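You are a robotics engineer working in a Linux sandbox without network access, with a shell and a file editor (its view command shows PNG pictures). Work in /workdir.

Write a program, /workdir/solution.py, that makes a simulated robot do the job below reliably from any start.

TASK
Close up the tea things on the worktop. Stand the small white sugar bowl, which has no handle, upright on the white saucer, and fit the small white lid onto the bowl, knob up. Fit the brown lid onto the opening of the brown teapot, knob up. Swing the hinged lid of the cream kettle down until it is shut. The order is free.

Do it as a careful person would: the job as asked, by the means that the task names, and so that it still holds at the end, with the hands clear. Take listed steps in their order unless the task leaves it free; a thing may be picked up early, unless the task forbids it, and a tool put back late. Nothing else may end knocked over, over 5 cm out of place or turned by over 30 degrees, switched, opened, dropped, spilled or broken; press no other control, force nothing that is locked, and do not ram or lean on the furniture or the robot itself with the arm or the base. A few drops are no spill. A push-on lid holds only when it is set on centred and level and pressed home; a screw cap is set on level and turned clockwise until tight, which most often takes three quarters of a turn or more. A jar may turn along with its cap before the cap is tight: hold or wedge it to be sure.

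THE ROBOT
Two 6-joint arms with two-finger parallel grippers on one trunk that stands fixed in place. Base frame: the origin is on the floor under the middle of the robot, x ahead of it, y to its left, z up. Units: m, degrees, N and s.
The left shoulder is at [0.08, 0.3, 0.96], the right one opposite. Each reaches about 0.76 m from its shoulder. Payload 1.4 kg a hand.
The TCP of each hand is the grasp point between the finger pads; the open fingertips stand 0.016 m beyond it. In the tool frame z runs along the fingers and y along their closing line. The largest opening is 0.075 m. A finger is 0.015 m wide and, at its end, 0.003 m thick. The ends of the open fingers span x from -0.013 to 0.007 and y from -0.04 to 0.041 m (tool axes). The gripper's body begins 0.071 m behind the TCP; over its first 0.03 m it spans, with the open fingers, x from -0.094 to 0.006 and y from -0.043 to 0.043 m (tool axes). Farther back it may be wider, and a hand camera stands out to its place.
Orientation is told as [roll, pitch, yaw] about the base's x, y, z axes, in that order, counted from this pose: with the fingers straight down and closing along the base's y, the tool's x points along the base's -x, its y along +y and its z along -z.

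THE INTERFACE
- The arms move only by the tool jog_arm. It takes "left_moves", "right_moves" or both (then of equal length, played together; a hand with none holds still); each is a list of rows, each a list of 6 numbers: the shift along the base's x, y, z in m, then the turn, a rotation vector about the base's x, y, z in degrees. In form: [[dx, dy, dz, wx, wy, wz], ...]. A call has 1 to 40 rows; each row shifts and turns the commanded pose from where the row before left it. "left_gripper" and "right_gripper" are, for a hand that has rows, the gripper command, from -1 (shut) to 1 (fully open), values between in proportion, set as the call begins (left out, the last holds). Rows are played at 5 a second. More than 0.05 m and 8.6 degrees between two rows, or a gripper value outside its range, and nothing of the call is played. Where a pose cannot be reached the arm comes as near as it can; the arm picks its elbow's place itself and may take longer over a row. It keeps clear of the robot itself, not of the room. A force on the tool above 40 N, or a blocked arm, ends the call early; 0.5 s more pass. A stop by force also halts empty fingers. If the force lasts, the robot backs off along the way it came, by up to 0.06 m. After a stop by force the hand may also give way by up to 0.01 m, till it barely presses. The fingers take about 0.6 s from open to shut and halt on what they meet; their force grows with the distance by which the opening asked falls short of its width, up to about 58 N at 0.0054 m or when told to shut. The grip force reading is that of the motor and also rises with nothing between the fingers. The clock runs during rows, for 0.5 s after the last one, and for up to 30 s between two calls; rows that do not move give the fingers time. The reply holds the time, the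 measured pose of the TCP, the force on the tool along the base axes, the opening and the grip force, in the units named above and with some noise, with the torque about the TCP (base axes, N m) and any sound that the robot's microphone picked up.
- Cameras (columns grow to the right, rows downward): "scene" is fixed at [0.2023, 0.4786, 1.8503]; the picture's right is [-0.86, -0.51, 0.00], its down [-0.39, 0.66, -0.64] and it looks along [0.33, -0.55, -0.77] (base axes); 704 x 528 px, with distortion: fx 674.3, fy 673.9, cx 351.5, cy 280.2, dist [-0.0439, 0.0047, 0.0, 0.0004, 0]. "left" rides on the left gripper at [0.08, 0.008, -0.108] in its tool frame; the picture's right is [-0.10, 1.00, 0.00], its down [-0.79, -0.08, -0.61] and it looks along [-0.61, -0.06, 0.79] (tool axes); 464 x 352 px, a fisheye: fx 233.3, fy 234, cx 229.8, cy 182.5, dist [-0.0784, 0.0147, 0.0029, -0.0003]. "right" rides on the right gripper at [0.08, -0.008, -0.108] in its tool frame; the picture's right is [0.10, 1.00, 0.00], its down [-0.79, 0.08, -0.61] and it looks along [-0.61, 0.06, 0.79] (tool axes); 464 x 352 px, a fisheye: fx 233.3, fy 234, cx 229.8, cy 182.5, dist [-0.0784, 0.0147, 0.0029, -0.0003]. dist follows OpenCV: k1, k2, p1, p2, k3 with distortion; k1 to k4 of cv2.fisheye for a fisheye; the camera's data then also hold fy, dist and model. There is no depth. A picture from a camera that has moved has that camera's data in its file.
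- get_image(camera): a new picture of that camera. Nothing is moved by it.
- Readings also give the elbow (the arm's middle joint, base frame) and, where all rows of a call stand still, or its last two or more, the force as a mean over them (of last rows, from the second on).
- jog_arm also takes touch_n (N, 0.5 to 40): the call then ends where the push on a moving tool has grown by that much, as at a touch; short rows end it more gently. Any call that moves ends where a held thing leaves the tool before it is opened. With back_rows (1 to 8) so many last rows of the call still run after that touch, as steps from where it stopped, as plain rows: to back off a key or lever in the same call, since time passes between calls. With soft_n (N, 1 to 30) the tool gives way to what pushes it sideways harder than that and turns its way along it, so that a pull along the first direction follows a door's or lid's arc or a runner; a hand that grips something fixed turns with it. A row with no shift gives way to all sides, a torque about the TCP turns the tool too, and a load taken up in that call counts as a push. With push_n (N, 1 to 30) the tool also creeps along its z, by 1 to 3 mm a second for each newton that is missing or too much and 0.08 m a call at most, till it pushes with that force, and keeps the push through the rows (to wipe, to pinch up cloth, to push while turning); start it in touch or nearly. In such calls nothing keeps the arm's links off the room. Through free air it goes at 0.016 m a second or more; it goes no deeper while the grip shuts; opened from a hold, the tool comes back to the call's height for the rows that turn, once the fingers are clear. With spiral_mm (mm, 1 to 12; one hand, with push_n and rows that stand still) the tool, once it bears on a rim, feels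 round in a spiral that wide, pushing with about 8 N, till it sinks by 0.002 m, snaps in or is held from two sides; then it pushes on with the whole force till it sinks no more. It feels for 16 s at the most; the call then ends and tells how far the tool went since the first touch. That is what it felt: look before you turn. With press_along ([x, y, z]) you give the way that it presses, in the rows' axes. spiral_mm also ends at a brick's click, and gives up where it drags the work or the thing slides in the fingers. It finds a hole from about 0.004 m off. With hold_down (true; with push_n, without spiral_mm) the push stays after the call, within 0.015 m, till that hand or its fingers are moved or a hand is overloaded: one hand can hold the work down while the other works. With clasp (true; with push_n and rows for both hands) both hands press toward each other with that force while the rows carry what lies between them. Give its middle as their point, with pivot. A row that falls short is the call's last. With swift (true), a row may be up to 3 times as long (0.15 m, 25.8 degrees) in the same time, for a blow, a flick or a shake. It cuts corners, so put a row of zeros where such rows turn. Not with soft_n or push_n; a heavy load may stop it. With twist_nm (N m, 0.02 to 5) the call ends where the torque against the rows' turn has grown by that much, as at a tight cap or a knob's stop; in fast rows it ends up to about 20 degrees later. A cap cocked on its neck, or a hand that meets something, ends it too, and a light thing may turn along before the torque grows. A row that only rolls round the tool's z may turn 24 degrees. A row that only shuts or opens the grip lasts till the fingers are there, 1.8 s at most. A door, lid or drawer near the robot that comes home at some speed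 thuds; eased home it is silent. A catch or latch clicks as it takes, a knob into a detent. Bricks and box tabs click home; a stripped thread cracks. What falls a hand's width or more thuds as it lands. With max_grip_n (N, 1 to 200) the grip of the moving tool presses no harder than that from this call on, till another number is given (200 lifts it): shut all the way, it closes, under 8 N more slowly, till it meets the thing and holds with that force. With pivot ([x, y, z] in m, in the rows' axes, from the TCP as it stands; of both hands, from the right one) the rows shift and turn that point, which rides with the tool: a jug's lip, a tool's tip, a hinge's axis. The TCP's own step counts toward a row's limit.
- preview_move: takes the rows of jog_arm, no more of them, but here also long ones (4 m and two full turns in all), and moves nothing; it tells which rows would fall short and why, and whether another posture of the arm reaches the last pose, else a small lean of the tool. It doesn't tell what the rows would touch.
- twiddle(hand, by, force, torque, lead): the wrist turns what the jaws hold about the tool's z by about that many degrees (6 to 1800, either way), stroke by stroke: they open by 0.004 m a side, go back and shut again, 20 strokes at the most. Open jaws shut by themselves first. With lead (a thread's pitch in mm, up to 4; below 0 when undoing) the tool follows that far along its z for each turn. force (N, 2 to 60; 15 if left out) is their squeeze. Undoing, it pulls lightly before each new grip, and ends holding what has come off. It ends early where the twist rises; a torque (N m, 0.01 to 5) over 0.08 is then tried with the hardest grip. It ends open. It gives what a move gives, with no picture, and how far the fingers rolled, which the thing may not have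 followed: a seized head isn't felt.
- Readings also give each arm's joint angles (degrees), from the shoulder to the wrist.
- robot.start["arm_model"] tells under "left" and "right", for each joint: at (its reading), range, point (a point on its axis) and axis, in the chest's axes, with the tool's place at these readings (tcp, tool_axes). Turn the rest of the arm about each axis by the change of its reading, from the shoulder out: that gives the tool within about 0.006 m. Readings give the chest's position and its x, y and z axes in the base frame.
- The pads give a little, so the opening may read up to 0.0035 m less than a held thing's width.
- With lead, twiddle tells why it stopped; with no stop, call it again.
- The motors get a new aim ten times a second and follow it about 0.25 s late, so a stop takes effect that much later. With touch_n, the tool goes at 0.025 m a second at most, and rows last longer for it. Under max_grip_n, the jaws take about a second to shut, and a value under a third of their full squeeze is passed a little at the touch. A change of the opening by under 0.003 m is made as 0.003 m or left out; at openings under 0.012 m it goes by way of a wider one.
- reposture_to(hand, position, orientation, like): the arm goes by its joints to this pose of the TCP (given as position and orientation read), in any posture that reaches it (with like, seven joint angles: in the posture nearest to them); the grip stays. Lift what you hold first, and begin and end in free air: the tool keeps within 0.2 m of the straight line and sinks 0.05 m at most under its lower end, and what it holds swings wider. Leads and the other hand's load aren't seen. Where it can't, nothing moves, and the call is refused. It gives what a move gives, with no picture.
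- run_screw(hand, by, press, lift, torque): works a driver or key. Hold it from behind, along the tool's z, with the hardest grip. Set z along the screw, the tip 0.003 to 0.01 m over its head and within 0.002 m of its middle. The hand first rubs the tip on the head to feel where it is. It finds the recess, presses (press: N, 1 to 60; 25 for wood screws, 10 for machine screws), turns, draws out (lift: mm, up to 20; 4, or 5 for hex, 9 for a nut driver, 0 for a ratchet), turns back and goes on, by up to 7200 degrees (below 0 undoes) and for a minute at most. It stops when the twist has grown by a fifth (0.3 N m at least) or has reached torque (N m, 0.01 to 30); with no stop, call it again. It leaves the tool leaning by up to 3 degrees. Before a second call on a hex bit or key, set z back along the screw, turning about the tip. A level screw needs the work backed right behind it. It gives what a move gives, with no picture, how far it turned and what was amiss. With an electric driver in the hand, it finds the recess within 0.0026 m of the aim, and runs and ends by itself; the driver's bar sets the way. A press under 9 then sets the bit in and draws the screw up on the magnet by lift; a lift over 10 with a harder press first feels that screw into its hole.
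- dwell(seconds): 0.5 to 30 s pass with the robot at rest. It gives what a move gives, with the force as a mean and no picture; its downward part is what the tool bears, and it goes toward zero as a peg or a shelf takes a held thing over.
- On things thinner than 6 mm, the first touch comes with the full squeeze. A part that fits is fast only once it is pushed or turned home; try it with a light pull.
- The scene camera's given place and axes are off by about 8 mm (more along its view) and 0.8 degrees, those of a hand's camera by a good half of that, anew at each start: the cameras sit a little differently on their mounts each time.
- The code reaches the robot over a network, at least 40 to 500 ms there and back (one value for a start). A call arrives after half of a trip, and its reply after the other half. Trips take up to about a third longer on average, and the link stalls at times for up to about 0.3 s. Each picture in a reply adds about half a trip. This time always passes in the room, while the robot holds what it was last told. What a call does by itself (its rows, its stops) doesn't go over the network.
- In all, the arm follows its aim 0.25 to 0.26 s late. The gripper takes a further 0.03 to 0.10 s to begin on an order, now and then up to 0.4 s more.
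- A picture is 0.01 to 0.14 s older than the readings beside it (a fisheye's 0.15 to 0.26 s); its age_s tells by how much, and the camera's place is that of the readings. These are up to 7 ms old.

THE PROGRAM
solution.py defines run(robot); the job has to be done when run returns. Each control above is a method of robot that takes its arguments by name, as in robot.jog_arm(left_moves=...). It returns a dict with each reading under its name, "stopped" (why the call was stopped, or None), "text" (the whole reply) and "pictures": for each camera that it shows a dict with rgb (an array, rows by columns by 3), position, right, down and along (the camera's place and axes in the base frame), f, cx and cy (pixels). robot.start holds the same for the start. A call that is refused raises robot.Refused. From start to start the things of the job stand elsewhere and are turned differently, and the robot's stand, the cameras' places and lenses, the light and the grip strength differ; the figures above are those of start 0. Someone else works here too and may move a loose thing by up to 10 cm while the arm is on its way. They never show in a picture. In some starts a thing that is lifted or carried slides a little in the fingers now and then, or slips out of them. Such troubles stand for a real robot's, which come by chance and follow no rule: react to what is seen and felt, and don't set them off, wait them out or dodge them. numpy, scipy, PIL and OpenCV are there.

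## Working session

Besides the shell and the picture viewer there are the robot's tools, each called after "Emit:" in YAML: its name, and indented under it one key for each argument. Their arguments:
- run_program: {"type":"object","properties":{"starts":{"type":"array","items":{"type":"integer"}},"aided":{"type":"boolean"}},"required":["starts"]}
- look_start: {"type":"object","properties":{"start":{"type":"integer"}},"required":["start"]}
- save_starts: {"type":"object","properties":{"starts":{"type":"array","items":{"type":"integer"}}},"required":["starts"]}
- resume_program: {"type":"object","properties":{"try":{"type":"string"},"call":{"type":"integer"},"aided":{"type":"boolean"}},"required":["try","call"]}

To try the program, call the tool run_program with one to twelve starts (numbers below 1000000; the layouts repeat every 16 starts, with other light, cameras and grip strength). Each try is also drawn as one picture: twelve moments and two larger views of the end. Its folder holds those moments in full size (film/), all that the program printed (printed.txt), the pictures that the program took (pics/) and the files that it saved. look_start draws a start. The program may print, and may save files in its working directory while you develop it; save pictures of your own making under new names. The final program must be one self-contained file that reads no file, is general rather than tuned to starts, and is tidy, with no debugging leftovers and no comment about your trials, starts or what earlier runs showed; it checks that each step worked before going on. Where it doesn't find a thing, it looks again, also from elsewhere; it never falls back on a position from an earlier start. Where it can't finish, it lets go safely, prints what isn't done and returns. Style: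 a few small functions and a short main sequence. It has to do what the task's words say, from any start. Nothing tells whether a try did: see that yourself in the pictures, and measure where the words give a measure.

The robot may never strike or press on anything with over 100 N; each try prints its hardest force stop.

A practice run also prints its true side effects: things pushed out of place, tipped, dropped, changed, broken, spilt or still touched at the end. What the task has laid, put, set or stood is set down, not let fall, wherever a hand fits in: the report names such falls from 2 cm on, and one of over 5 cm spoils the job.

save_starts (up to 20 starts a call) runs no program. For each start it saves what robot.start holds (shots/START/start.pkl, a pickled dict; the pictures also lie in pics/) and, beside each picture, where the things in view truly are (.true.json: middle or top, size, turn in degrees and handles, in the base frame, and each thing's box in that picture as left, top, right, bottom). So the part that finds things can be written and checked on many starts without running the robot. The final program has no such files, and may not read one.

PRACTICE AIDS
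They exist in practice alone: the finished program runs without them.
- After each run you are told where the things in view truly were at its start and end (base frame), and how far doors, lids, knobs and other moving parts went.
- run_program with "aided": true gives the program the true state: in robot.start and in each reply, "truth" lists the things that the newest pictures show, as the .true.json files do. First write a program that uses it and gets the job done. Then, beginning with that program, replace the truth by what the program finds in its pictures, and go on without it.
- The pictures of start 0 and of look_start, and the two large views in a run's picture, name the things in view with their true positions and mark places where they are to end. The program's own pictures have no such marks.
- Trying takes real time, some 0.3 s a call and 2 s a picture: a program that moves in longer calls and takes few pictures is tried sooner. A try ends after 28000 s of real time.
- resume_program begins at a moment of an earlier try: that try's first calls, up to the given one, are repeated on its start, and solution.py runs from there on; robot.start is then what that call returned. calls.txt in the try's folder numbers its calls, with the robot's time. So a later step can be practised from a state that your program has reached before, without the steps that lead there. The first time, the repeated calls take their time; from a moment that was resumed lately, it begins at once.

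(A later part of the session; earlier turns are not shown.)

```bash
cd /workdir && cat p2_see.py
```

```text
class View:
    """One picture: its lens, its colours and the readings that go with it."""

    def __init__(self, camera, picture, joints=None, opening=None):
        self.camera, self.picture, self.joints, self.opening = camera, picture, joints, opening
        self.pose = picture_pose(picture)
        self.rgb = cv2.GaussianBlur(picture["rgb"].astype(np.float32), (0, 0), 0.6)
        log = np.log(cv2.GaussianBlur(self.rgb, (0, 0), 0.8) + 4)
        self.tone = np.dstack([log.mean(2), log[..., 0] - log[..., 1], log[..., 1] - log[..., 2]])
        rows, columns = np.indices(log.shape[:2])
        height, width = rows.shape
        self.clear = np.zeros(rows.shape, np.float32)
        self.clear[4:-4, 4:-4] = 1
        if camera in SIDES:
            self.clear *= np.hypot(columns - width / 2, rows - height / 2) < width / 2
            self.clear *= rows < 0.74 * height
        self.unmasked = self.clear.copy()
        self.likeness = {}

    def pixels(self, points):
        """Where points given in the camera's frame show in the picture."""
        lens, k = self.picture, self.picture["dist"]
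        off_axis = np.hypot(points[..., 0], points[..., 1]) + 1e-9
        angle = np.arctan2(off_axis, points[..., 2])
        if lens["model"] == "fisheye":
            radius, terms = np.minimum(angle, 1.5), [k[3], k[2], k[1], k[0], 1]
        else:
            radius, terms = np.tan(np.minimum(angle, 1.0)), [k[4], k[1], k[0], 1]
        scale = radius * np.polyval(terms, radius ** 2) / off_axis
        return points[..., :2] * scale[..., None] * [lens["f"], lens["fy"]] + [lens["cx"], lens["cy"]]

    def pixels_and_normals(self, points, normals):
        """Pixels of outline points given in the camera's frame, and the outward directions."""
        pixels = self.pixels(points)
        along = unit(self.pixels(points + 1e-3 * np.cross(normals, points)) - pixels)
        return pixels, along[..., ::-1] * [-1, 1]

    @staticmethod
    def sample(image, pixels):
        grid = pixels.reshape(-1, pixels.shape[-2], 2).astype(np.float32)
        values = cv2.remap(image, grid[..., 0], grid[..., 1], cv2.INTER_LINEAR)
        return values.reshape(pixels.shape[:-1] + image.shape[2:])

    def mask_fingers(self, tool_in_camera):
        for edge in finger_edges(self.opening):
            corners = [self.pixels(apply(tool_in_camera, edge)).round().astype(np.int32)]
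            cv2.fillPoly(self.clear, corners, 0)
            cv2.polylines(self.clear, corners, True, 0, 9)

    def rate_colours(self, wood):
        """How much each pixel looks like each material, judged against the worktop's wood."""
        light, red, _ = np.moveaxis(self.tone - wood, 2, 0)
        self.likeness = {
            "white": expit((-red - 0.06) / 0.02) * expit((light + 0.45) / 0.12),
            "cream": expit((-red - 0.04) / 0.02),
            "brown": expit((red + 0.02) / 0.02) * expit((-light - 0.15) / 0.06),
            "dark": expit((-red - 0.02) / 0.02) * expit((-light - 0.3) / 0.08),
        }

    def visible(self, name, pixels):
        return self.sample(self.unmasked if name == FINGERS else self.clear, pixels)

    def rate_outline(self, name, pixels, normals, gap):
        """Share of an outline with the right colour just inside and another just outside."""
        inside, outside = pixels - gap * normals, pixels + gap * normals
        change = (self.sample(self.tone, inside) - self.sample(self.tone, outside)) * [1, 3, 2]
        contrast = np.minimum(np.linalg.norm(change, axis=-1) / 0.25, 1)
        alike = [self.sample(self.likeness[COLOUR[name]], where) for where in (inside, outside)]
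        clear = self.visible(name, pixels)
        merit = clear * alike[0] * contrast * (1 - 0.4 * alike[1])
        return merit.sum(-1) / np.maximum(clear.sum(-1), 0.6 * clear.shape[-1])

    def find_edges(self, pixels, normals, reach):
        """Offset of the likeliest edge along each normal, and a weight for its clearness."""
        steps = np.arange(-reach - 1, reach + 1.01, 0.5)
        line = pixels[:, None] + steps[:, None] * normals[:, None]
        across = normals[:, None, ::-1] * [1, -1]
        colour = sum(self.sample(self.rgb, line + k * across) for k in (-1, 0, 1)) / 3
        change = colour[:, 2:] - colour[:, :-2]
        grey = change.mean(2, keepdims=True)
        slope = np.sqrt(grey[..., 0] ** 2 + 4 * ((change - grey) ** 2).sum(2))
        slope /= colour.mean((1, 2))[:, None] + 8
        before, peak, after, steps = slope[:, :-2], slope[:, 1:-1], slope[:, 2:], steps[2:-2]
        merit = np.minimum(peak, 0.2) * (peak > before) * (peak >= after) * np.exp(-(steps / reach) ** 2)
        best = np.arange(len(pixels)), merit.argmax(1)
        bend = np.minimum(before[best] - 2 * peak[best] + after[best], -1e-9)
        offset = steps[best[1]] + 0.25 * np.clip((before[best] - after[best]) / bend, -1, 1)
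        return offset, np.clip((peak[best] - 0.02) / 0.05, 0, 1) * (merit[best] > 0)


class World:
    """Kalman filter over the things' poses and the errors of the cameras and joints.

    A thing is (x, y, z, tilt, tilt) in the base frame, or relative to the hand that holds it.
    The kettle's lid is (bearing of its hinge, angle by which it is open).
    """

    def __init__(self, arms):
        self.arms, self.slots, self.held, self.wood, self.last_joints = arms, {}, {}, {}, {}
        self.state, self.spread, self.known, self.aligned = np.zeros(0), np.zeros((0, 0)), set(), set()
        for name in PROFILE:
            self.assume(name, np.zeros(2 if name == KETTLE_LID else 5), 1.0)
        self.assume("scene", np.zeros(6), [0.006, 0.006, 0.011] + [0.45 * DEG] * 3)
        for side in SIDES:
            self.assume(side, np.zeros(6), [0.004, 0.004, 0.007] + [0.3 * DEG] * 3)
            self.assume(side + " joints", np.zeros(6), np.radians([0.6, 1.7, 1.6, 2.6, 1.6, 1.8]))

    def assume(self, key, mean, deviation):
        """Start this part of the estimate afresh."""
        if key not in self.slots:
            self.slots[key] = np.arange(len(mean)) + len(self.state)
            self.state = np.r_[self.state, mean]
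            self.spread = np.pad(self.spread, (0, len(mean)))
        slot = self.slots[key]
        self.state[slot] = mean
        self.spread[slot, :] = self.spread[:, slot] = 0
        self.spread[slot, slot] = np.square(deviation)

    def assume_standing(self, name, place, leeway=0.03):
        self.held.pop(name, None)
        self.assume(name, [*place[:2], WORKTOP_HEIGHT, 0, 0], [leeway, leeway, 3e-4, 2e-3, 2e-3])

    def loosen(self, key, deviation):
        self.spread[self.slots[key], self.slots[key]] += np.square(deviation)

    def value(self, key, state=None):
        return (self.state if state is None else state)[self.slots[key]]

    def things(self):
        return [name for name in CLEAREST_FIRST if name in self.known]

    def true_pose(self, side, joints, pose, state=None):
        """Where something on the tool truly is that is read to be at this pose."""
        arm = self.arms[side]
        offsets = self.value(side + " joints", state)
        return arm.pose(joints + offsets) @ inverse(arm.pose(joints)) @ pose

    def pose(self, name, state=None):
        """A thing's pose in the base frame, or in the tool frame while it is held."""
        value = self.value(name, state)
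        if name == KETTLE_LID:
            return self.kettle_lid_pose(*value, state)
        pose = frame(value[:3], turn([*value[3:], 0]))
        return self.held[name][1] @ pose if name in self.held else pose

    def kettle_lid_pose(self, bearing, angle, state=None):
        hinge = frame(axes=turn(bearing * UP)) @ frame([HINGE_RADIUS, 0, HINGE_HEIGHT], turn([0, angle, 0]))
        return self.pose(KETTLE, state) @ hinge @ frame([-HINGE_RADIUS, 0, 0])

    def place(self, name):
        return self.pose(name)[:3, 3]

    def in_camera(self, view, names, state):
        """Poses in the camera's frame of things, of the fingers or of the "base"."""
        error = self.value(view.camera, state)
        from_given = inverse(frame(error[:3], turn(error[3:])))
        from_tool, given = None, view.pose
        if view.camera in SIDES:
            from_tool = from_given @ inverse(self.arms[view.camera].mount)
            given = self.true_pose(view.camera, view.joints, given, state)
        from_base = from_given @ inverse(given)
        parents = {FINGERS: from_tool, "base": from_base}
        return [parents[name] if name in parents else
                (from_tool if name in self.held else from_base) @ self.pose(name, state)
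                for name in names]

    def slopes(self, function, view, name, state):
        """Derivatives of something that depends on how a thing lies before a camera."""
        now = function(state)
        slope = np.zeros((len(now), len(state)))
        keys = {view.camera, view.camera + " joints", name, KETTLE if name == KETTLE_LID else name}
        for i in np.concatenate([self.slots[key] for key in keys if key in self.slots]):
            slope[:, i] = (function(state + 1e-6 * (np.arange(len(state)) == i)) - now) / 1e-6
        return slope

    def outline(self, view, name, state, coarse=False):
        """Points and normals of a thing's outline in its own frame, and its pose to the camera."""
        pose, = self.in_camera(view, [name], state)
        eye = inverse(pose)[:3, 3]
        if name == FINGERS:
            return *finger_outline(view.opening, eye), pose
        step = RADIUS[name] / 9 if coarse else max(0.0015, 0.008 * np.linalg.norm(eye))
        points, normals = outline(PROFILE[name], eye, step)
        keep = points[:, 0] > (KETTLE_LID_FRONT if name == KETTLE_LID else -1)
        return points[keep], normals[keep], pose

    def marks(self, view, name, state):
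        """Outline points of a thing (own frame) that the picture should show, their pixels and
        normals, and the share of the whole outline that they are."""
        points, normals, pose = self.outline(view, name, state)
        points_seen = apply(pose, points)
        pixels, normals = view.pixels_and_normals(points_seen, normals @ pose[:3, :3].T)
        seen = view.visible(name, pixels) > 0.99
        others = [other for other in self.things() if other != name and self.in_sight(view, other)]
        for other, there in zip(others, self.in_camera(view, others, state)):
            back = inverse(there)
            seen &= ~hidden_by(PROFILE[other], apply(back, points_seen), back[:3, 3])
        return points[seen], pixels[seen], normals[seen], seen.mean()

    def in_sight(self, view, name):
        return name not in self.held or self.held[name][0] == view.camera

    def support(self, view, name, state):
        """Share of a thing's visible outline that lies on edges of the picture."""
        points, pixels, normals, share = self.marks(view, name, state)
        if len(points) < 12:
            return 0.0
        offset, weight = view.find_edges(pixels, normals, 2)
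        return np.mean(np.sqrt(weight) * np.exp(-(offset / 1.2) ** 2)) * min(1, share / 0.4)

    def fit(self, view, name, state):
        """State and spread once a thing's outline is drawn onto the edges near it."""
        prior = np.linalg.inv(self.spread)
        for reach in (4, 3, 2, 2):
            points, pixels, normals, _ = self.marks(view, name, state)
            if len(points) < 12:
                return self.state, self.spread

            def seen(trial):
                return apply(self.in_camera(view, [name], trial)[0], points)

            offset, weight = view.find_edges(pixels, normals, reach)
            slope = self.slopes(lambda trial: (view.pixels(seen(trial)) * normals).sum(1), view, name, state)
            # Neighbouring points err together, and the whole outline may look a little swollen.
            weight *= 100 / (20 + len(points))
            swell = np.hypot(0.3, 3e-4 * view.picture["f"] / np.linalg.norm(seen(state).mean(0)))
            step = np.zeros_like(state)
            for _ in range(5):
                robust = weight / (1 + ((offset - slope @ step) / (reach / 3)) ** 2)
                trust = np.diag(robust) - np.outer(robust, robust) / (robust.sum() + swell ** -2)
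                spread = np.linalg.inv(prior + slope.T @ trust @ slope)
                step = spread @ (slope.T @ trust @ offset + prior @ (self.state - state))
            state = state + step
        return state, (spread + spread.T) / 2

    def spot(self, view, name):
        """Rating and state where a thing's outline best matches, within the uncertainty."""
        points, normals, pose = self.outline(view, name, self.state, coarse=True)
        middle, points, normals = points.mean(0), apply(pose, points), normals @ pose[:3, :3].T
        slope = self.slopes(lambda state: apply(self.in_camera(view, [name], state)[0], middle),
                            view, name, self.state)
        spread = slope @ self.spread @ slope.T
        gap = max(2.5, 0.002 * view.picture["f"] / np.linalg.norm(points.mean(0)))
        pixels, normals = view.pixels_and_normals(points, normals)
        if view.visible(name, pixels).mean() < 0.2:
            return 0.0, self.state
        # Sideways steps come first, so that the last axis only changes the apparent size.
        sight = unit(points.mean(0))
        across = unit(np.cross(sight, [0, 1, 0]))
        basis = np.transpose([across, np.cross(sight, across), sight])
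        axes = (basis @ np.linalg.cholesky(basis.T @ spread @ basis + 1e-9 * np.eye(3))).T
        counts = [int(3 * np.abs(view.pixels(points + axis) - pixels).max() / gap + 0.5) for axis in axes]
        grid = np.stack(np.meshgrid(*(np.linspace(-3, 3, 2 * n + 1) * (n > 0) for n in counts)), -1)
        grid = grid[np.linalg.norm(grid, axis=-1) < 3.5]
        merit = np.concatenate([view.rate_outline(name, view.pixels(points + part[:, None]), normals, gap)
                                for part in np.array_split(grid @ axes, len(grid) // 5000 + 1)])
        best = np.argmax(merit - 0.004 * (grid ** 2).sum(1))
        return merit[best], self.state + self.spread @ slope.T @ np.linalg.solve(spread, grid[best] @ axes)

    def match(self, view, name, state):
        """Fit from a rough match: its quality (0 to 1), the new state and the new spread."""
        state, spread = self.fit(view, name, state)
        change = state - self.state
        surprise = change @ np.linalg.solve(self.spread, change)
        self.surprise = surprise
        return self.support(view, name, state) * (surprise < 40), state, spread

    def track(self, view, name):
        """Correct the estimate if the thing shows about where it is expected."""
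        rating, state = self.spot(view, name)
        quality, state, spread = self.match(view, name, state) if rating > 0.25 else (0, None, None)
        self.note = (rating, quality)
        if quality > 0.4:
            self.state, self.spread = state, spread
        return quality > 0.4

    def search(self, view, name, places, leeway):
        """Find a thing anew, standing on the worktop near one of these places."""
        before = self.state.copy(), self.spread.copy()
        rough = []
        for place in places:
            self.assume_standing(name, place, leeway)
            rating, state = self.spot(view, name)
            if rating > 0.35 and self.has_room(name, self.value(name, state)):
                rough.append((rating, place, state))
        found = []
        for rating, place, state in sorted(rough, key=lambda item: -item[0])[:4]:
            self.assume_standing(name, place, leeway)
            found.append((rating, *self.match(view, name, state)))
        self.note = [(round(f[0], 2), round(f[1], 2), self.value(name, f[2])[:2]) for f in found]
        return self.adopt(name, found, before)

    def search_kettle_lid(self, view, bearings, angles):
        """Find the kettle's lid among these bearings of its hinge and angles."""
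        before, rough = (self.state.copy(), self.spread.copy()), []
        for guess in itertools.product(bearings, angles):
            self.state[self.slots[KETTLE_LID]] = guess
            points, normals, pose = self.outline(view, KETTLE_LID, self.state, coarse=True)
            pixels, normals = view.pixels_and_normals(apply(pose, points), normals @ pose[:3, :3].T)
            rough.append((view.rate_outline(KETTLE_LID, pixels, normals, 3), guess))
        found = []
        for rating, guess in sorted(rough, reverse=True)[:3]:
            self.assume(KETTLE_LID, guess, [4 * DEG, 4 * DEG])
            found.append((rating, *self.match(view, KETTLE_LID, self.state)))
        self.note = [(round(f[0], 2), round(f[1], 2), self.value(KETTLE_LID, f[2]) / DEG) for f in found]
        return self.adopt(KETTLE_LID, found, before)

    def adopt(self, name, found, before):
        """Take the best of several matches, if it is good enough."""
        rating, quality, *after = max(found, key=lambda match: match[0] * match[1], default=(0, 0))
        good = rating * quality > 0.25
        self.state, self.spread = after if good else before
        (self.known.add if good else self.known.discard)(name)
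        return good

    def observe(self, view):
        """Correct the estimate from all known things; returns those that were seen."""
        seen, self.notes = set(), {}
        for name in self.things():
            if self.in_sight(view, name):
                if name != KETTLE_LID:
                    self.loosen(name, [5e-4] * 3 + [DEG] * 2 if name in self.held else [2e-4] * 2 + [0] * 3)
                self.note = None
                if self.track(view, name):
                    seen.add(name)
                self.notes[name] = self.note
        return seen

    def has_room(self, name, place):
        return all(np.linalg.norm(self.place(other)[:2] - place[:2]) > RADIUS[name] + RADIUS[other] - 0.02
                   for other in self.known - {name, KETTLE_LID} - set(self.held))

    def prepare(self, view):
        """Let the joints' errors drift with their travel, and rate the picture's colours."""
        if view.camera in SIDES:
            travel = np.linalg.norm(view.joints - self.last_joints.get(view.camera, view.joints))
            self.loosen(view.camera + " joints", 0.002 * travel + 0.02 * DEG)
            self.last_joints[view.camera] = view.joints
        if view.camera not in self.wood:
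            grid = np.stack(np.meshgrid(np.arange(0.36, 0.7, 0.01), np.arange(-0.4, 0.3, 0.01),
                                        WORKTOP_HEIGHT), -1).reshape(-1, 3)
            pixels = view.pixels(apply(self.in_camera(view, ["base"], self.state)[0], grid))
            tones = view.sample(view.tone, pixels[view.sample(view.clear, pixels) > 0.99])
            warmth = tones[:, 1] + tones[:, 2]
            self.wood[view.camera] = np.median(tones[warmth > np.percentile(warmth, 35)], 0)
        view.rate_colours(self.wood[view.camera])
        if view.camera in SIDES:
            if view.camera not in self.aligned and view.opening > 0.03 and self.track(view, FINGERS):
                self.aligned.add(view.camera)
            view.mask_fingers(self.in_camera(view, [FINGERS], self.state)[0])
```

```bash
cd /workdir && cat p3_hand.py p4_job.py dev.py build.sh tr.sh show.py
```

```text
STILL = [[0.0] * 6]


class Setback(Exception):
    """A step did not go as planned."""


class Hand:
    """Moves one arm to true poses, allowing for the errors and the lag of its joints."""

    SAG = np.radians([0, -0.8, 0.2, 0, 0, 0])
    STIFFNESS = np.array([55, 55, 55, 14, 14, 14])

    def __init__(self, robot, world, side):
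        self.robot, self.world, self.side, self.arm = robot, world, side, world.arms[side]
        self.reading, self.lag, self.clicked = robot.start, self.SAG, False
        self.aim = read_pose(self.reading, side)
        self.goal = self.pose()

    @property
    def joints(self):
        return self.arm.read_joints(self.reading)

    @property
    def opening(self):
        return self.reading[self.side + "_gripper_width"]

    def pose(self):
        return self.world.true_pose(self.side, self.joints, read_pose(self.reading, self.side))

    def view(self):
        picture = self.robot.get_image(camera=self.side)["pictures"][self.side]
        return View(self.side, picture, self.joints, self.opening)

    def jog(self, rows, **options):
        """Play rows of jog_arm; tells whether they were played to the end."""
        for first in range(0, len(rows), 40):
            self.reading = self.robot.jog_arm(**{self.side + "_moves": rows[first:first + 40]}, **options)
            self.clicked |= "click" in self.reading["text"]
            if self.reading["stopped"] or "out of reach" in self.reading["text"]:
                self.aim, self.lag = read_pose(self.reading, self.side), self.SAG
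                return False
        return True

    def grip(self, opening):
        self.jog(STILL * 4, **{self.side + "_gripper": 2 * opening / FULL_OPENING - 1})

    def rows_to(self, joints, step):
        """Rows that take the commanded pose in a straight line to that of these joints."""
        aim = self.arm.pose(np.clip(joints, self.arm.low + DEG, self.arm.high - DEG))
        shift, turning = (aim - self.aim)[:3, 3], np.degrees(turn_between(self.aim, aim))
        count = int(max(np.linalg.norm(shift) / step, np.linalg.norm(turning) / (240 * step))) + 1
        self.aim = aim
        return [(np.r_[shift, turning] / count).tolist()] * count

    def move(self, *goals, step=0.025):
        """Go through true poses in straight lines, so far in each row."""
        solutions = [self.arm.solve(goal) for goal in goals]
        if any(joints is None for joints in solutions):
            raise Setback("out of reach")
        self.goal, self.offsets = goals[-1], self.world.value(self.side + " joints")
        rows = [row for joints in solutions for row in self.rows_to(joints - self.offsets + self.lag, step)]
        if not self.jog(rows + STILL * 2):
            raise Setback("the arm was stopped")

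    def press_down(self, force):
        """Bear down for a moment: each soft joint is led ahead by as much as it will give way."""
        joints = self.joints
        lead = -force * self.arm.slopes(joints)[:, 2] / self.STIFFNESS
        step = 0.01 + force / 1200
        self.jog(self.rows_to(joints + lead / 2, step) + self.rows_to(joints + lead, step) + STILL * 3
                 + self.rows_to(joints + lead / 2, 0.03) + self.rows_to(joints, 0.03) + STILL)

    def travel(self, *goals, step=0.025):
        self.lag = self.SAG
        self.move(*goals, step=step)

    def nudge(self, goal):
        """A short, slow move that makes up for how far the last one fell short."""
        now = self.arm.pose(self.joints + self.offsets) @ inverse(self.arm.pose(self.joints))
        short = self.arm.step_toward(self.joints, now @ read_pose(self.reading, self.side), self.goal, 0.02)
        self.lag = np.clip(self.lag + 0.8 * short, -3 * DEG, 3 * DEG)
        self.move(goal, step=0.005)


class Workplace:
    """The two hands and the cameras, and the ways to look for things with them."""

    def __init__(self, robot):
        self.robot = robot
        self.world = World({side: Arm(robot.start, side) for side in SIDES})
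        self.hands = [Hand(robot, self.world, side) for side in SIDES]

    def look(self, hand=None):
        """Take a picture with a hand's camera, or with the scene's, and learn from it."""
        view = hand.view() if hand else View("scene", self.robot.get_image(camera="scene")["pictures"]["scene"])
        self.world.prepare(view)
        view.seen = self.world.observe(view)
        return view

    def search(self, view, names):
        for name in names:
            if name == KETTLE_LID:
                if KETTLE in self.world.known:
                    self.world.search_kettle_lid(view, np.radians(range(0, 360, 10)), np.radians(range(50, 100, 10)))
            else:
                self.world.search(view, name, WORKTOP_TILES, 0.03)

    def survey(self):
        """Look for all that is not known yet: from above, then through the hands' cameras."""
        for hand in [None] + self.hands:
            if hand:
                hand.travel(overview(hand))
            view = self.look(hand)
            self.search(view, [name for name in CLEAREST_FIRST if name not in self.world.known])
            if hand:
                hand.travel(rest(hand))

    def keep_in_sight(self, hand, name):
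        """Look at a thing; if it has been moved, find it again and return False."""
        view = self.look(hand)
        if name in view.seen:
            return True
        x, y = self.world.place(name)[:2]
        nearby = [(x + dx, y + dy) for dx in np.arange(-0.1, 0.11, 0.05) for dy in np.arange(-0.1, 0.11, 0.05)]
        if not (self.world.search(view, name, nearby, 0.012)
                or self.world.search(self.look(), name, nearby, 0.012)):
            raise Setback(f"lost sight of the {name}")
        return False


def rest(hand):
    return hand.arm.pointing_at(np.array(REST[hand.side]), 32 * DEG)


def overview(hand):
    return hand.arm.pointing_at(np.array(OVERVIEW[hand.side]), 32 * DEG)


def raised(pose, height):
    return frame(height * UP) @ pose


def miss(pose, goal):
    """Level distance and height of one pose from another."""
    gap = (pose - goal)[:3, 3]
    return np.hypot(*gap[:2]), gap[2]


def rise(hand):
    """From wherever it starts, take a hand up to its resting place."""
    x, y, z = hand.pose()[:3, 3]
    if z < 1.0:
        hand.travel(hand.arm.pointing_at(np.array([x - 0.03, y, 1.03]), 20 * DEG))
    hand.travel(rest(hand))


def grip_point(world, hand, name, place):
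    """Where to pinch a thing standing at a place: a lid's knob, or the side of the bowl's rim."""
    radius, height = PINCH[name]
    sideways = turn(hand.arm.heading(world.place(name)) * UP)[:, 1]
    room = [min(np.linalg.norm(world.place(name) + sign * radius * sideways - world.place(other))
                for other in (KETTLE, TEAPOT)) for sign in (1, -1)]
    sign = 1 if room[0] > room[1] else -1
    heading = hand.arm.heading(place) + sign * np.arcsin(radius / np.linalg.norm((place - hand.arm.points[0])[:2]))
    return place + turn(heading * UP) @ [0, sign * radius, height]


def seat(world, name):
    base, height = SEAT[name]
    return world.place(base) + height * UP


def choose_hand(shop, name):
    """The hand that can carry a thing with its fingers most nearly straight down, and their pitch."""
    world, options = shop.world, []
    for hand in shop.hands:
        ends = [grip_point(world, hand, name, place) for place in (world.place(name), seat(world, name))]
        top = max(end[2] for end in ends) + 0.035
        options.append((hand.arm.least_pitch(*ends, *(np.r_[end[:2], top] for end in ends)), hand))
    pitch, hand = min(options, key=lambda option: option[0])
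    if pitch > 66 * DEG:
        raise Setback(f"the {name} or its place is out of reach")
    return hand, pitch


def pick_up(shop, hand, name, pitch):
    """Come down on a thing in stages, looking at each, and pinch it."""
    world = shop.world

    def grasp():
        return hand.arm.pointing_at(grip_point(world, hand, name, world.place(name)), pitch) @ frame(-PAD)

    hand.travel(overview(hand))
    hand.grip(0.045 if name != BOWL else 0.032)
    heights = []
    for _ in range(20):
        if not shop.keep_in_sight(hand, name) or not heights:
            heights = [0.045, 0.022, 0.008, 0.0]
            above = raised(grasp(), heights.pop(0))
            level = max(above[2, 3], hand.pose()[2, 3])
            hand.travel(raised(hand.pose(), level - hand.pose()[2, 3]), above)
            height = 0.045
            continue
        off, high = miss(hand.pose(), raised(grasp(), height))
        if height == 0 and off < 0.002 and abs(high) < 0.002:
            break
        if off < 0.005 and height > 0:
            height = heights.pop(0) if len(heights) > 1 else 0.0
        world.loosen(name, [0.001, 0.001, 0, 0, 0])
        hand.nudge(raised(grasp(), height))
    else:
        raise Setback(f"could not get the fingers round the {name}")
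    hand.grip(0)
    if hand.opening < 0.002:
        raise Setback(f"missed the {name}")
    world.held[name] = hand.side, inverse(hand.pose()) @ world.pose(name)
    world.assume(name, np.zeros(5), [0.003] * 3 + [5 * DEG] * 2)


def holding_at(world, hand, name, place, pitch):
    """Tool pose that has the held thing upright at a place."""
    held = world.pose(name)
    axes = hand_axes(pitch, hand.arm.heading(place))
    for _ in range(2):
        axes = hand_axes(pitch, hand.arm.heading(place - axes @ held[:3, 3]))
    levelling = np.cross(axes @ held[:3, 2], UP)
    axes = turn(levelling * min(1, 12 * DEG / (np.linalg.norm(levelling) + 1e-9))) @ axes
    for extra in np.radians(range(12)):
        tipped = turn(-extra * axes[:, 1]) @ axes
        pose = frame(place - tipped @ held[:3, 3], tipped)
        if hand.arm.reaches(pose, elbow=14 * DEG):
            break
    return pose


def set_down(shop, hand, name, pitch):
    """Carry the held thing over its seat and lower it in stages, centring it at each."""
    world, base = shop.world, SEAT[name][0]

    def over_seat(height):
        return holding_at(world, hand, name, seat(world, name) + height * UP, pitch)

    def check_hold():
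        if hand.opening < 0.002:
            raise Setback(f"the {name} slipped out")

    hand.travel(raised(hand.pose(), 0.03), step=0.01)
    shop.look(hand)
    check_hold()
    climb = over_seat(0.035)[2, 3] - hand.pose()[2, 3]
    if climb > 0:
        hand.travel(raised(hand.pose(), climb), step=0.015)
        shop.look(hand)
    hand.travel(over_seat(0.035 + max(0, -climb)), step=0.015)
    stages, stage = [0.035, 0.022, 0.013, -0.003], 0
    for _ in range(25):
        check_hold()
        if not shop.keep_in_sight(hand, base):
            stage = 0
            hand.travel(raised(hand.pose(), 0.02), over_seat(stages[0]), step=0.015)
            continue
        off, high = miss(hand.pose() @ world.pose(name), frame(seat(world, name)))
        if stage == 3 and high < 0.0015:
            break
        if stage < 3 and off < (0.004, 0.003, 0.0012)[stage]:
            stage += 1
        hand.nudge(over_seat(stages[stage]))
    else:
        raise Setback(f"could not seat the {name}")
    let_go(shop, hand, name)


def let_go(shop, hand, name):
    world = shop.world
    place = (hand.pose() @ world.pose(name))[:3, 3]
    hand.grip(hand.opening + 0.02)
    del world.held[name]
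    world.assume(name, [*place, 0, 0], [0.003] * 3 + [3 * DEG] * 2)
    hand.travel(raised(hand.pose(), 0.035), step=0.008)
    shop.look(hand)


def put_on(shop, name):
    hand, pitch = choose_hand(shop, name)
    pick_up(shop, hand, name, pitch)
    set_down(shop, hand, name, pitch)
    hand.travel(overview(hand))
    hand.grip(FULL_OPENING)
    shop.look(hand)
    hand.travel(rest(hand))


def tip_kettle_lid(shop, hand):
    """Sweep the side of the shut fingers along the lid's arc, till it drops onto its catch."""
    world = shop.world

    def beside(angle, gap, back=0.0):
        lid = world.kettle_lid_pose(world.value(KETTLE_LID)[0], angle)
        near = np.sign(lid[:3, 1] @ (hand.arm.points[0] - lid[:3, 3]))
        place = apply(lid, np.array([-0.018, near * (0.046 + back), 0.011 + gap]))
        return hand.arm.pointing_at(place, hand.arm.least_pitch(place))

    for back in (0.14, 0.06):
        hand.travel(beside(world.value(KETTLE_LID)[1], 0.025, back))
        shop.look(hand)
    hand.grip(0)
    angle = world.value(KETTLE_LID)[1]
    hand.travel(beside(angle, 0.025))
    hand.travel(*(beside(part, 0.003) for part in np.linspace(angle, 15 * DEG, 7)), step=0.008)
    hand.travel(beside(15 * DEG, 0.01, 0.06), step=0.015)
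    world.assume(KETTLE_LID, [world.value(KETTLE_LID)[0], 3 * DEG], [2 * DEG, 3 * DEG])


def latch_kettle_lid(shop, hand):
    """Take the lid by its knob, so that the fingers cannot slide off, and press till it clicks."""
    world = shop.world

    def at_knob(back, height):
        knob = apply(world.pose(KETTLE_LID), KETTLE_KNOB)
        pose = hand.arm.pointing_at(knob, hand.arm.least_pitch(knob) - 2 * DEG)
        return raised(pose @ frame(-PAD - back * UP), height)

    hand.grip(0.05)
    hand.travel(at_knob(0.08, 0.02))
    shop.look(hand)
    hand.travel(at_knob(0.035, 0.012), step=0.015)
    for stage in ((0.015, 0.006), (0, 0.002), (0, 0)):
        shop.look(hand)
        hand.nudge(at_knob(*stage))
    shop.look(hand)
    hand.grip(0)
    for force in (3, 4.5, 6, 7.5, 9, 11, 13, 16, 20, 25, 30):
        if hand.clicked or hand.opening < 0.015:
            break
        hand.press_down(force)
        shop.look(hand)
    hand.grip(0.05)
    hand.travel(at_knob(0.02, 0.015), at_knob(0.08, 0.02), step=0.01)
    world.assume(KETTLE_LID, [world.value(KETTLE_LID)[0], 1 * DEG], [2 * DEG, 3 * DEG])
    shop.look(hand)


def shut_kettle(shop):
    hinge_side = turn(shop.world.value(KETTLE_LID)[0] * UP)[:, 0]
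    hand = max(shop.hands, key=lambda hand: hinge_side @ hand.arm.points[0])
    hand.travel(overview(hand))
    tip_kettle_lid(shop, hand)
    latch_kettle_lid(shop, hand)
    hand.travel(overview(hand), rest(hand))


def run(robot):
    shop = Workplace(robot)
    for hand in shop.hands:
        rise(hand)
    shop.survey()
    shut_kettle(shop)
    for name in (BROWN_LID, BOWL, WHITE_LID):
        put_on(shop, name)
    shop.look()


# ---- development hooks (not part of the final program) ----
import pickle, traceback, time, sys
np.set_printoptions(precision=1, suppress=True, linewidth=200)
_TN = {'sugar bowl': BOWL, 'saucer': SAUCER, 'sugar bowl lid': WHITE_LID, 'teapot lid': BROWN_LID, 'teapot': TEAPOT}
_LOG, _F, _S = [], open('trace.txt', 'w'), {'n': 0, 'truth': [], 'pics': 0}
def _say(*a): print(*a, file=_F, flush=True)
def _who():
    return '<'.join([f.name for f in traceback.extract_stack()[::-1] if f.filename.endswith('solution.py') and not f.name.startswith('_') and f.name not in ('jog', 'move', 'run', 'view', '<module>', 'look')][:3])
class _Robot:
    def __init__(self, robot): self.r, self.start, self.Refused = robot, robot.start, robot.Refused
    def __getattr__(self, name):
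        def _call(**k):
            r = getattr(self.r, name)(**k); _S['n'] += 1
            if name == 'get_image': _S['truth'] = r.get('truth', []); _S['pics'] += 1
            elif name != 'preview_move':
                s = 'left' if 'left_moves' in k else 'right' if 'right_moves' in k else k.get('hand', 'left'); extra = [l for l in r['text'].split('\n') if not l.startswith(('left_', 'right_', 'chest', 'time_s', 'left joints', 'right joints'))]
                _say(f"#{_S['n']} t{r['time_s']:.0f} {s[0]} {_who()} p", np.array(r[s + '_position']) * 1000, 'o', np.array(r[s + '_orientation']), f"w{r[s + '_gripper_width'] * 1000:.1f} g{r[s + '_gripper_force']:.0f} F", np.array(r.get(s + '_mean force', r[s + '_contact_force'])), r['stopped'] or '', *extra)
            return r
        return _call
_look = Workplace.look
def _look2(self, hand=None):
    view = _look(self, hand); W = self.world
    _say(f"   look{len(_LOG)} {view.camera[0]}", *[f"{n[:3] if n != KETTLE_LID else 'kl'}{'+' if n in view.seen else '-'}{v[0] * 100:.0f},{v[1] * 100:.0f}" for n, v in W.notes.items() if v and v[0]],
         *([f'klid {W.value(KETTLE_LID) / DEG}'] if 'kettle' in _who() else []), *([f'miss {(hand.pose() - hand.goal)[:3, 3] * 1000}'] if hand else []))
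    T = {_TN[t['name']]: t for t in _S['truth'] if t['name'] in _TN}
    for n in W.held:
        if hand and W.held[n][0] == hand.side:
            P = hand.pose() @ W.pose(n); b = SEAT[n][0]
            _say('      held', n, 'to seat', (P[:3, 3] - seat(W, n)) * 1000, 'tilt', P[:2, 2] / DEG, 'inhand', W.value(n)[:3] * 1000, W.value(n)[3:] / DEG,
                 *(['TRUE', np.r_[np.subtract(T[n]['centre'], T[b]['centre'])[:2], T[n]['foot_top_z'][0] - T[b]['foot_top_z'][0] - SEAT[n][1]] * 1000, T[n]['tilt']] if n in T and b in T else []))
    if 'kettle' in _who(): _say('      TRUE lid', [t['now'] for t in _S['truth'] if t['name'] == 'kettle lid'])
    _LOG.append(dict(camera=view.camera, picture=view.picture, joints=view.joints, opening=view.opening, state=W.state.copy(), spread=W.spread.copy(), known=set(W.known), held=dict(W.held), seen=view.seen, truth=_S['truth'], who=_who(), wood=dict(W.wood)))
    return view
Workplace.look = _look2
for _n in ('search', 'search_kettle_lid'):
    def _wrap(f):
        def _g(self, view, *a):
            r = f(self, view, *a); _say('   SEARCH', view.camera, a[0] if isinstance(a[0], str) else 'kettle lid', r, [(float(a), float(b), (c * (1000 if abs(c).max() < 2 else 1)).round().tolist()) for a, b, c in self.note]); return r
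        return _g
    setattr(World, _n, _wrap(getattr(World, _n)))
_init = Setback.__init__
def _init2(self, *a): _say('!! SETBACK', *a, _who()); _init(self, *a)
Setback.__init__ = _init2
_run = run
def run(robot):
    t0 = time.process_time()
    try: _run(_Robot(robot))
    except Exception: _say(traceback.format_exc()); print(traceback.format_exc()[-400:])
    pickle.dump((robot.start, _LOG), open('log.pkl', 'wb')); print('pics', _S['pics'], 'cpu', round(time.process_time() - t0))
#!/bin/bash
cd /workdir; cat p1_shapes.py p2_see.py p3_hand.py p4_job.py > solution.py
[ "$1" = dev ] && cat dev.py >> solution.py
python -m py_compile solution.py
#!/bin/bash
# tr.sh RUN [from-line-pattern]
f=$(ls -d /workdir/runs/$1*|head -1)/trace.txt
grep -v '^ *File\|^    [~a-z_]\|^ *[~^][~^]*$' $f | sed -n "/${2:-.}/,\$p" | sed 's/<put_on//; s/  */ /g; s/\[ /[/g' | cut -c1-${W:-200}
# show.py RUN idx:names ...   names: s b w t r(brown lid) k l(kettle lid) f ; '-' = whole picture; trailing '.' = no dots
exec(open('off.py').read())
N=dict(s=SAUCER,b=BOWL,w=WHITE_LID,t=TEAPOT,r=BROWN_LID,k=KETTLE,l=KETTLE_LID,f=FINGERS); ims=[]
for a in sys.argv[1:]:
    if ':' not in a: st,L,W=load_log(a); continue
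    i,n=a.split(':'); v=restore(W,L[int(i)])
    if n=='-': im=cv2.resize(overlay(W,v),(600,450),interpolation=cv2.INTER_AREA); cv2.putText(im,a,(5,20),0,.6,(255,255,0),2); ims.append(im)
    else: ims.append(zoom(W,v,[N[c] for c in n.strip('.')],dots='.' not in n,label=a))
montage(ims,3 if len(ims)!=4 else 2)
```

```bash
cd /workdir && W=230 ./tr.sh 012_start1; cat off.py; ls runs
```

```text
#1 t3 l travel<rise p [239.2 498. 1083.1] o [-0.1 -32.5 47.7] w75.1 g0 F [1.8 1.9 3.4] 
#2 t6 r travel<rise p [302.1 -309.7 1102.1] o [-0.3 -32.9 -2.5] w75.1 g0 F [1. 1.3 2.4] 
 look0 s
 SEARCH scene saucer True [(0.91, 0.96, [393.0, -107.0]), (0.91, 0.97, [416.0, -109.0]), (0.85, 0.83, [391.0, -80.0]), (0.53, 0.45, [592.0, 57.0])]
 SEARCH scene sugar bowl True [(0.81, 0.89, [557.0, 62.0]), (0.81, 0.88, [574.0, 62.0]), (0.8, 0.88, [557.0, 79.0]), (0.58, 0.38, [849.0, -212.0])]
 SEARCH scene white lid True [(0.78, 0.95, [368.0, 107.0]), (0.75, 0.96, [368.0, 94.0]), (0.5, 0.36, [497.0, 146.0]), (0.48, 0.37, [843.0, -222.0])]
 SEARCH scene teapot True [(0.73, 0.72, [640.0, -293.0]), (0.71, 0.7, [640.0, -276.0])]
 SEARCH scene brown lid True [(0.74, 0.79, [454.0, -323.0]), (0.73, 0.78, [440.0, -338.0]), (0.72, 0.77, [454.0, -337.0]), (0.53, 0.13, [640.0, -500.0])]
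 SEARCH scene kettle True [(0.62, 0.67, [715.0, 34.0]), (0.61, 0.69, [705.0, 34.0]), (0.42, 0.3, [753.0, -15.0]), (0.38, 0.36, [676.0, 76.0])]
 SEARCH scene kettle lid True [(0.73, 0.62, [124.0, 95.0]), (0.69, 0.67, [93.0, 80.0]), (0.67, 0.82, [90.0, 82.0])]
#4 t12 l travel<survey p [325.6 202.2 1100.7] o [0. -32.2 -19.5] w75.1 g0 F [-2.4 1.4 -3.8] 
 look1 l sau+95,99 sug+72,87 whi+83,91 tea+63,91 bro+90,90 ket+51,68 kl+57,83 miss [-6.7 -3. -0.3]
#6 t16 l travel<survey p [231.7 499.8 1084. ] o [1.7 -33.1 48. ] w75.1 g0 F [-1.5 -2.2 -4. ] 
#7 t18 r travel<survey p [326.5 -242.4 1100.7] o [0.1 -32.1 12.1] w75.1 g0 F [-0.8 -0.7 -1.7] 
 look2 r sau+96,80 sug+69,84 whi+88,83 tea+64,79 bro+70,89 ket+27,52 miss [-7. -8.1 3.4]
#9 t20 r travel<survey p [306.5 -305.1 1101.3] o [-1.1 -32.6 2.3] w75.1 g0 F [2.1 1.1 3.6] 
#10 t24 l travel<shut_kettle p [328.2 204.3 1102.5] o [1.3 -33.6 -19.5] w75.1 g0 F [-2.5 1.7 -4.6] 
#11 t26 l travel<tip_kettle_lid<shut_kettle p [509.3 134.3 1207.6] o [1.3 -54.5 -20.3] w75.1 g0 F [-3.2 1.3 -4.2] 
 look3 l tea+76,89 ket+62,77 kl+50,69 klid [90.8 81.8] miss [-3.3 4.2 9.9]
 TRUE lid [81.8]
#13 t29 l travel<tip_kettle_lid<shut_kettle p [587.2 131.1 1208.2] o [0.4 -65.8 -16.8] w75.1 g0 F [-4.3 0.8 -3.5] 
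 look4 l tea+73,86 ket+54,75 kl+48,68 klid [91.1 82. ] miss [-6.9 -0.8 9.5]
 TRUE lid [81.8]
#15 t31 l grip<tip_kettle_lid<shut_kettle p [590.1 130.7 1207.3] o [-0.2 -65.8 -16.2] w0.0 g44 F [-0.4 -0.2 -0. ] 
#16 t33 l travel<tip_kettle_lid<shut_kettle p [648.8 133.3 1211.6] o [-1.7 -76.1 -12.7] w0.0 g45 F [-4.3 0.7 -2.5] 
#17 t38 l travel<tip_kettle_lid<shut_kettle p [650.3 37.2 1165.2] o [-2.2 -74.7 -20.4] w0.0 g45 F [1.9 -0.1 2.3] 
#18 t41 l travel<tip_kettle_lid<shut_kettle p [595.5 35.3 1157.1] o [-0.5 -65.5 -24.4] w0.0 g45 F [3.9 -1.3 1.3] 
#19 t43 l grip<latch_kettle_lid<shut_kettle p [595.3 36. 1157.3] o [-0.5 -65.4 -24.4] w49.6 g0 F [-0.9 0.8 -1. ] 
#20 t45 l travel<latch_kettle_lid<shut_kettle p [617.3 67.6 1177.6] o [-4.5 -80.8 -16.7] w49.6 g0 F [5. -2.3 2.6] 
 look5 l tea+57,96 ket+49,63 kl+80,53 klid [91.5 3.2] miss [-1.5 -2.6 -0.9]
 TRUE lid [2.9]
#22 t47 l travel<latch_kettle_lid<shut_kettle p [654. 53.8 1176. ] o [-5.9 -82.5 -15.3] w49.6 g0 F [-8.5 3.2 -5.1] 
 look6 l tea+26,56 ket+36,77 kl+79,50 klid [91.4 3.2] miss [-6. 1.2 13.5]
 TRUE lid [2.9]
#24 t50 l nudge<latch_kettle_lid<shut_kettle p [675.7 45.3 1157.8] o [-3.8 -80.1 -17. ] w49.6 g0 F [-10.1 3.5 -5.1] 
 look7 l tea+28,59 ket+37,41 kl+50,42 klid [90.6 3.1] miss [-1.6 0.7 3.8]
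 TRUE lid [2.9]
#26 t52 l nudge<latch_kettle_lid<shut_kettle p [689.6 39.5 1147.1] o [-4.1 -79.4 -16.5] w49.6 g0 F [-8.1 3.2 -3.9] 
 look8 l tea+25,52 ket+37,41 kl-44,25 klid [90.5 3.2] miss [-1.6 -0.1 1.3]
 TRUE lid [2.9]
#28 t54 l nudge<latch_kettle_lid<shut_kettle p [691.4 39.4 1140.2] o [-4. -78.9 -16.7] w49.6 g0 F [3.8 -1.8 2.3] 
 look9 l tea+30,51 ket+37,42 kl-33,33 klid [90.5 3.2] miss [1.1 -0.5 -3.4]
 TRUE lid [2.9]
#30 t56 l grip<latch_kettle_lid<shut_kettle p [692.1 37.7 1139.3] o [-5.2 -79.1 -15.7] w22.9 g58 F [6.9 -3.4 3.6] 
#31 t58 l press_down<latch_kettle_lid<shut_kettle p [691.4 36.2 1139.3] o [-4.2 -79.3 -17. ] w22.9 g58 F [8.7 -3.4 4.5] 
 look10 l tea+26,58 ket+34,47 kl+34,40 klid [91.5 3.1] miss [1. -3.6 -3.9]
 TRUE lid [2.9]
#33 t62 l press_down<latch_kettle_lid<shut_kettle p [690.9 35.8 1138.4] o [-3.8 -79.5 -17.3] w22.9 g58 F [-6.7 2.1 -3.2] 
 look11 l tea-24,0 ket-35,35 kl-35,34 klid [91.5 3.1] miss [0.5 -4. -4.8]
 TRUE lid [2.9]
#35 t66 l press_down<latch_kettle_lid<shut_kettle p [690.9 34.8 1138.8] o [-4.8 -79.7 -16.2] w22.9 g58 F [-8.7 5. -0.6] 
 look12 l tea-21,0 ket+33,50 kl-33,40 klid [91.5 3.1] miss [0.7 -4.4 -4.2]
 TRUE lid [2.9]
#37 t70 l press_down<latch_kettle_lid<shut_kettle p [692.6 34.4 1138.9] o [-6.3 -80.6 -14.5] w22.9 g58 F [-2.9 1.6 -0.3] 
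 look13 l tea-22,0 ket+33,68 kl-36,32 klid [91.5 3.1] miss [2.7 -4.3 -3.6]
 TRUE lid [2.6]
#39 t75 l press_down<latch_kettle_lid<shut_kettle p [692.9 33.8 1136.8] o [-2.8 -80.9 -18. ] w22.9 g58 F [10.5 -3.4 4.2] heard: click
 look14 l tea+28,44 ket+35,65 kl-24,0 klid [91.5 3.1] miss [3.1 -4.9 -6.1]
 TRUE lid [0.0]
#41 t77 l grip<latch_kettle_lid<shut_kettle p [692.8 33.8 1136.4] o [-3.7 -80.8 -17.1] w50.0 g0 F [4.5 -1.7 0.9] 
#42 t81 l travel<latch_kettle_lid<shut_kettle p [615.8 68.7 1180.7] o [-4.4 -79.1 -16.2] w50.0 g0 F [8.1 -3.6 4.3] 
 look15 l tea+59,96 ket+42,53 kl+62,73 klid [91.5 0.3] miss [-3.3 -1.6 -0.9]
 TRUE lid [-0.0]
#44 t87 l travel<shut_kettle p [236.8 502. 1084.5] o [1.2 -33.6 48.8] w50.0 g0 F [-1.6 -2.2 -3.8] 
#45 t90 r travel<pick_up p [332.5 -237.7 1097.4] o [-0.8 -31.4 16.9] w75.1 g0 F [-2.5 -1.6 -4.1] 
#46 t91 r grip<pick_up p [332.7 -237.8 1097.3] o [-0.9 -31.3 17.2] w45.1 g0 F [-2.2 -1. -2.8] 
 look16 r sau+97,77 sug+66,86 whi+90,83 tea+62,73 bro+72,88 ket+29,59 miss [-6. -2.3 0.2]
#48 t94 r travel<pick_up p [434.5 -309.4 998.6] o [-3.1 -48.3 4.6] w45.1 g0 F [-0.9 -0.1 1.4] 
 look17 r sau+74,49 sug+34,83 tea+58,82 bro+65,72 ket+54,83 kl-8,0 miss [0.5 3.7 3.8]
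#50 t97 r nudge<pick_up p [437.6 -310.3 973.6] o [-3.1 -47.9 4.3] w45.1 g0 F [0.3 0.4 2.2] 
 look18 r sau-60,35 sug+29,80 tea+52,81 bro+63,58 ket+58,90 kl-0,0 miss [0.3 -0.2 2. ]
#52 t99 r nudge<pick_up p [438. -310.4 958. ] o [-3. -47.5 4. ] w45.1 g0 F [0.7 0.2 2.7] 
 look19 r sau+53,51 sug+31,80 tea+43,82 bro+58,68 ket+59,93 miss [-0.7 -1.1 0.6]
#54 t100 r nudge<pick_up p [441.2 -309.8 949.1] o [-3. -47.3 4.2] w45.1 g0 F [0.1 0. 2.2] 
 look20 r sau+49,53 sug+35,81 tea+35,83 bro+51,60 ket+59,91 miss [0.5 -1.4 -0.3]
#56 t102 r grip<pick_up p [441.2 -309.6 949.1] o [-3. -47.3 4.2] w18.9 g59 F [-0.2 -0.8 1.5] 
#57 t104 r travel<set_down p [437.6 -310.1 971.8] o [-2.8 -46.2 3.9] w18.9 g58 F [0. 0.1 -3.8] 
 look21 r sau+63,42 sug+30,81 tea+47,75 bro+54,62 ket+55,91 miss [-4.4 -0.4 -7.8]
 held brown lid to seat [-192.6 -43.8 -87.4] tilt [-2.5 -1. ] inhand [-2.3 -0.5 0.5] [0.8 -3.6] TRUE [-193. -48. -88.7] 1
#59 t107 r travel<set_down p [434.3 -310. 1093.4] o [-2.8 -46.4 3.9] w18.9 g58 F [-4. 0.4 -4.5] 
 look22 r sau+65,56 sug+56,84 tea+40,79 bro+41,64 ket+58,84 kl+69,91 miss [-3.8 -0.2 -0.3]
 held brown lid to seat [-196. -44.1 34.8] tilt [-2.9 -1. ] inhand [-2.3 -0.4 0.7] [0.8 -3.7] TRUE [-197. -48. 33.3] 1
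#61 t111 r travel<set_down p [624.1 -266.1 1092.5] o [-4.3 -47.7 9.8] w18.9 g58 F [-7.6 -0.9 -4.4] 
 look23 r tea+56,71 bro+53,68 ket+52,76 kl+74,89 miss [-0.1 1.8 -2.5]
 held brown lid to seat [-2.7 -0.6 32.4] tilt [-4. 0.2] inhand [-2.6 -0.8 0.7] [0.2 -4. ] TRUE [-6. -4. 33.3] 1
#63 t113 r nudge<set_down p [626.4 -265.6 1078.3] o [-3.9 -46.1 9.7] w18.9 g58 F [-0.5 -0. -0.7] 
 look24 r tea+49,66 bro+56,61 ket+47,73 kl+62,86 miss [-0.8 0.7 -4.3]
 held brown lid to seat [-1.4 0.1 17.6] tilt [-2.5 0.2] inhand [-2.6 -0.9 0.7] [0.2 -4. ] TRUE [-4. -3. 18.3] 1
#65 t114 r nudge<set_down p [628.1 -265.7 1076.4] o [-3.5 -46. 9.6] w18.9 g58 F [2. 0.1 0.8] 
 look25 r tea+47,68 bro+58,63 ket+48,72 kl+62,86 miss [0.1 0.9 2.5]
 held brown lid to seat [0.4 1. 15.4] tilt [-2.3 -0. ] inhand [-2.6 -1. 0.6] [0.1 -4. ] TRUE [-2. -2. 15.3] 2
#67 t116 r nudge<set_down p [630.5 -266.3 1061.3] o [-3.3 -44.2 9.4] w18.9 g58 F [-6.6 -0.6 -3.4] 
 look26 r tea+62,62 bro+48,73 ket+50,68 kl+30,71 miss [1.2 1.1 3.1]
 held brown lid to seat [1.2 1.3 0.2] tilt [1. 0.2] inhand [-2.6 -0.9 0.7] [0.2 -2.6] TRUE [-1. -2. -0.7] 3
#69 t118 r grip<let_go<set_down p [632.3 -266. 1059.8] o [-3. -44.3 9.3] w38.9 g0 F [-0.6 0.4 -0.2] 
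!! SETBACK out of reach travel<let_go<set_down
Traceback (most recent call last):
<run_path>.Setback: out of reach

import pickle,glob,time,json,sys
exec(open('p1_shapes.py').read()); exec(open('p2_see.py').read())
np.set_printoptions(precision=2,suppress=True,linewidth=190)
TN={'sugar bowl':BOWL,'saucer':SAUCER,'sugar bowl lid':WHITE_LID,'teapot lid':BROWN_LID,'teapot':TEAPOT}
def truth(things):
    T={TN[t['name']]:np.r_[t['centre'][:2],t['foot_top_z'][0]] for t in things if t['name'] in TN}
    for t in things:
        if t['name']=='kettle lid': T[KETTLE]=np.r_[t['pivot'][:2],.91]-[0,HINGE_RADIUS,0]
    return T
def overlay(world,view,names=None,S=2,state=None):
    im=cv2.resize(view.picture['rgb'],None,fx=S,fy=S,interpolation=cv2.INTER_CUBIC).copy()
    for n in names or [t for t in world.things() if world.in_sight(view,t)]+(['fingers'] if view.camera in SIDES else []):
        for u in world.marks(view,n,world.state if state is None else state)[1]: cv2.circle(im,tuple(np.round((u+.5)*S-.5).astype(int).tolist()),1,(0,255,0),-1)
    return im[::-1,::-1] if view.camera in SIDES else im
def montage(ims,cols,path='v/a.png'):
    ims=list(ims); h=max(i.shape[0] for i in ims); w=max(i.shape[1] for i in ims)
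    ims=[np.pad(i,((0,h-i.shape[0]),(0,w-i.shape[1]),(0,0))) for i in ims]
    while len(ims)%cols: ims.append(ims[0]*0)
    cv2.imwrite(path,np.vstack([np.hstack(ims[i:i+cols]) for i in range(0,len(ims),cols)])[:,:,::-1])
def load_run(path):
    st,log=pickle.load(open(path+'/log.pkl','rb'))
    arms={k:Arm(st,k) for k in SIDES}; out=[]; last=st
    for k,side,p,R,r in log:
        if k=='jog': last=r
        else:
            for cam,pic in r['pictures'].items():
                v=View(cam,pic,*( (arms[cam].read_joints(last),last[cam+'_gripper_width']) if cam in SIDES else ()))
                v.truth=r.get('truth',[]); v.reading=last; out.append(v)
    return st,arms,out
def crop(W,v,n,size=450,state=None,pad=1.25,gamma=.8):
    state=W.state if state is None else state
    px=W.marks(v,n,state)[1]; c=(px.min(0)+px.max(0))/2; h=np.ptp(px,axis=0).max()/2*pad; S=size/2/h
    M=np.array([[S,0,size/2-S*c[0]],[0,S,size/2-S*c[1]]]); im=cv2.warpAffine(v.picture['rgb'],M,(size,size),flags=cv2.INTER_CUBIC)
    im=(255*(im/255.)**gamma).astype(np.uint8)
    for u in px: cv2.circle(im,tuple(np.round(M@[*u,1]).astype(int).tolist()),1,(0,255,0),-1)
    return im[::-1,::-1] if v.camera in SIDES else im
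def load_log(run):
    st,L=pickle.load(open(glob.glob(f'runs/{run}*/log.pkl')[0],'rb')); return st,L,World({k:Arm(st,k) for k in SIDES})
def restore(W,e):
    W.state,W.spread,W.known,W.held,W.wood=e['state'].copy(),e['spread'].copy(),set(e['known']),dict(e['held']),dict(e['wood']); W.aligned=set(SIDES)
    v=View(e['camera'],e['picture'],e['joints'],e['opening']); v.rate_colours(W.wood[v.camera])
    if v.camera in SIDES: v.mask_fingers(W.in_camera(v,[FINGERS],W.state)[0])
    return v
def zoom(W,v,names,size=(600,450),pad=1.3,gamma=.7,dots=True,label=''):
    px=np.vstack([W.marks(v,n,W.state)[1] for n in names]); 
    if len(px)<3: px=np.array([[0,0],v.rgb.shape[1::-1]])
    c=(px.min(0)+px.max(0))/2; S=min(np.array(size)/(np.ptp(px,axis=0)*pad+10))
    M=np.array([[S,0,size[0]/2-S*c[0]],[0,S,size[1]/2-S*c[1]]]); im=cv2.warpAffine(v.picture['rgb'],M,size,flags=cv2.INTER_CUBIC)
    im=(255*(im/255.)**gamma).astype(np.uint8)
    for k,n in enumerate(names if dots else []):
        for u in W.marks(v,n,W.state)[1]: cv2.circle(im,tuple(np.round(M@[*u,1]).astype(int).tolist()),1,[(0,255,0),(0,200,255),(255,0,255)][k%3],-1)
    im=(im[::-1,::-1] if v.camera in SIDES else im).copy(); cv2.putText(im,label,(5,20),0,.6,(255,255,0),2); return im
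002_start6
003_start0
003_start4
003_start5
003_start9
004_start1
004_start2
005_start1
006_start1
007_start1
008_start1
009_start1
010_start1
011_start1
012_start0
012_start1
```

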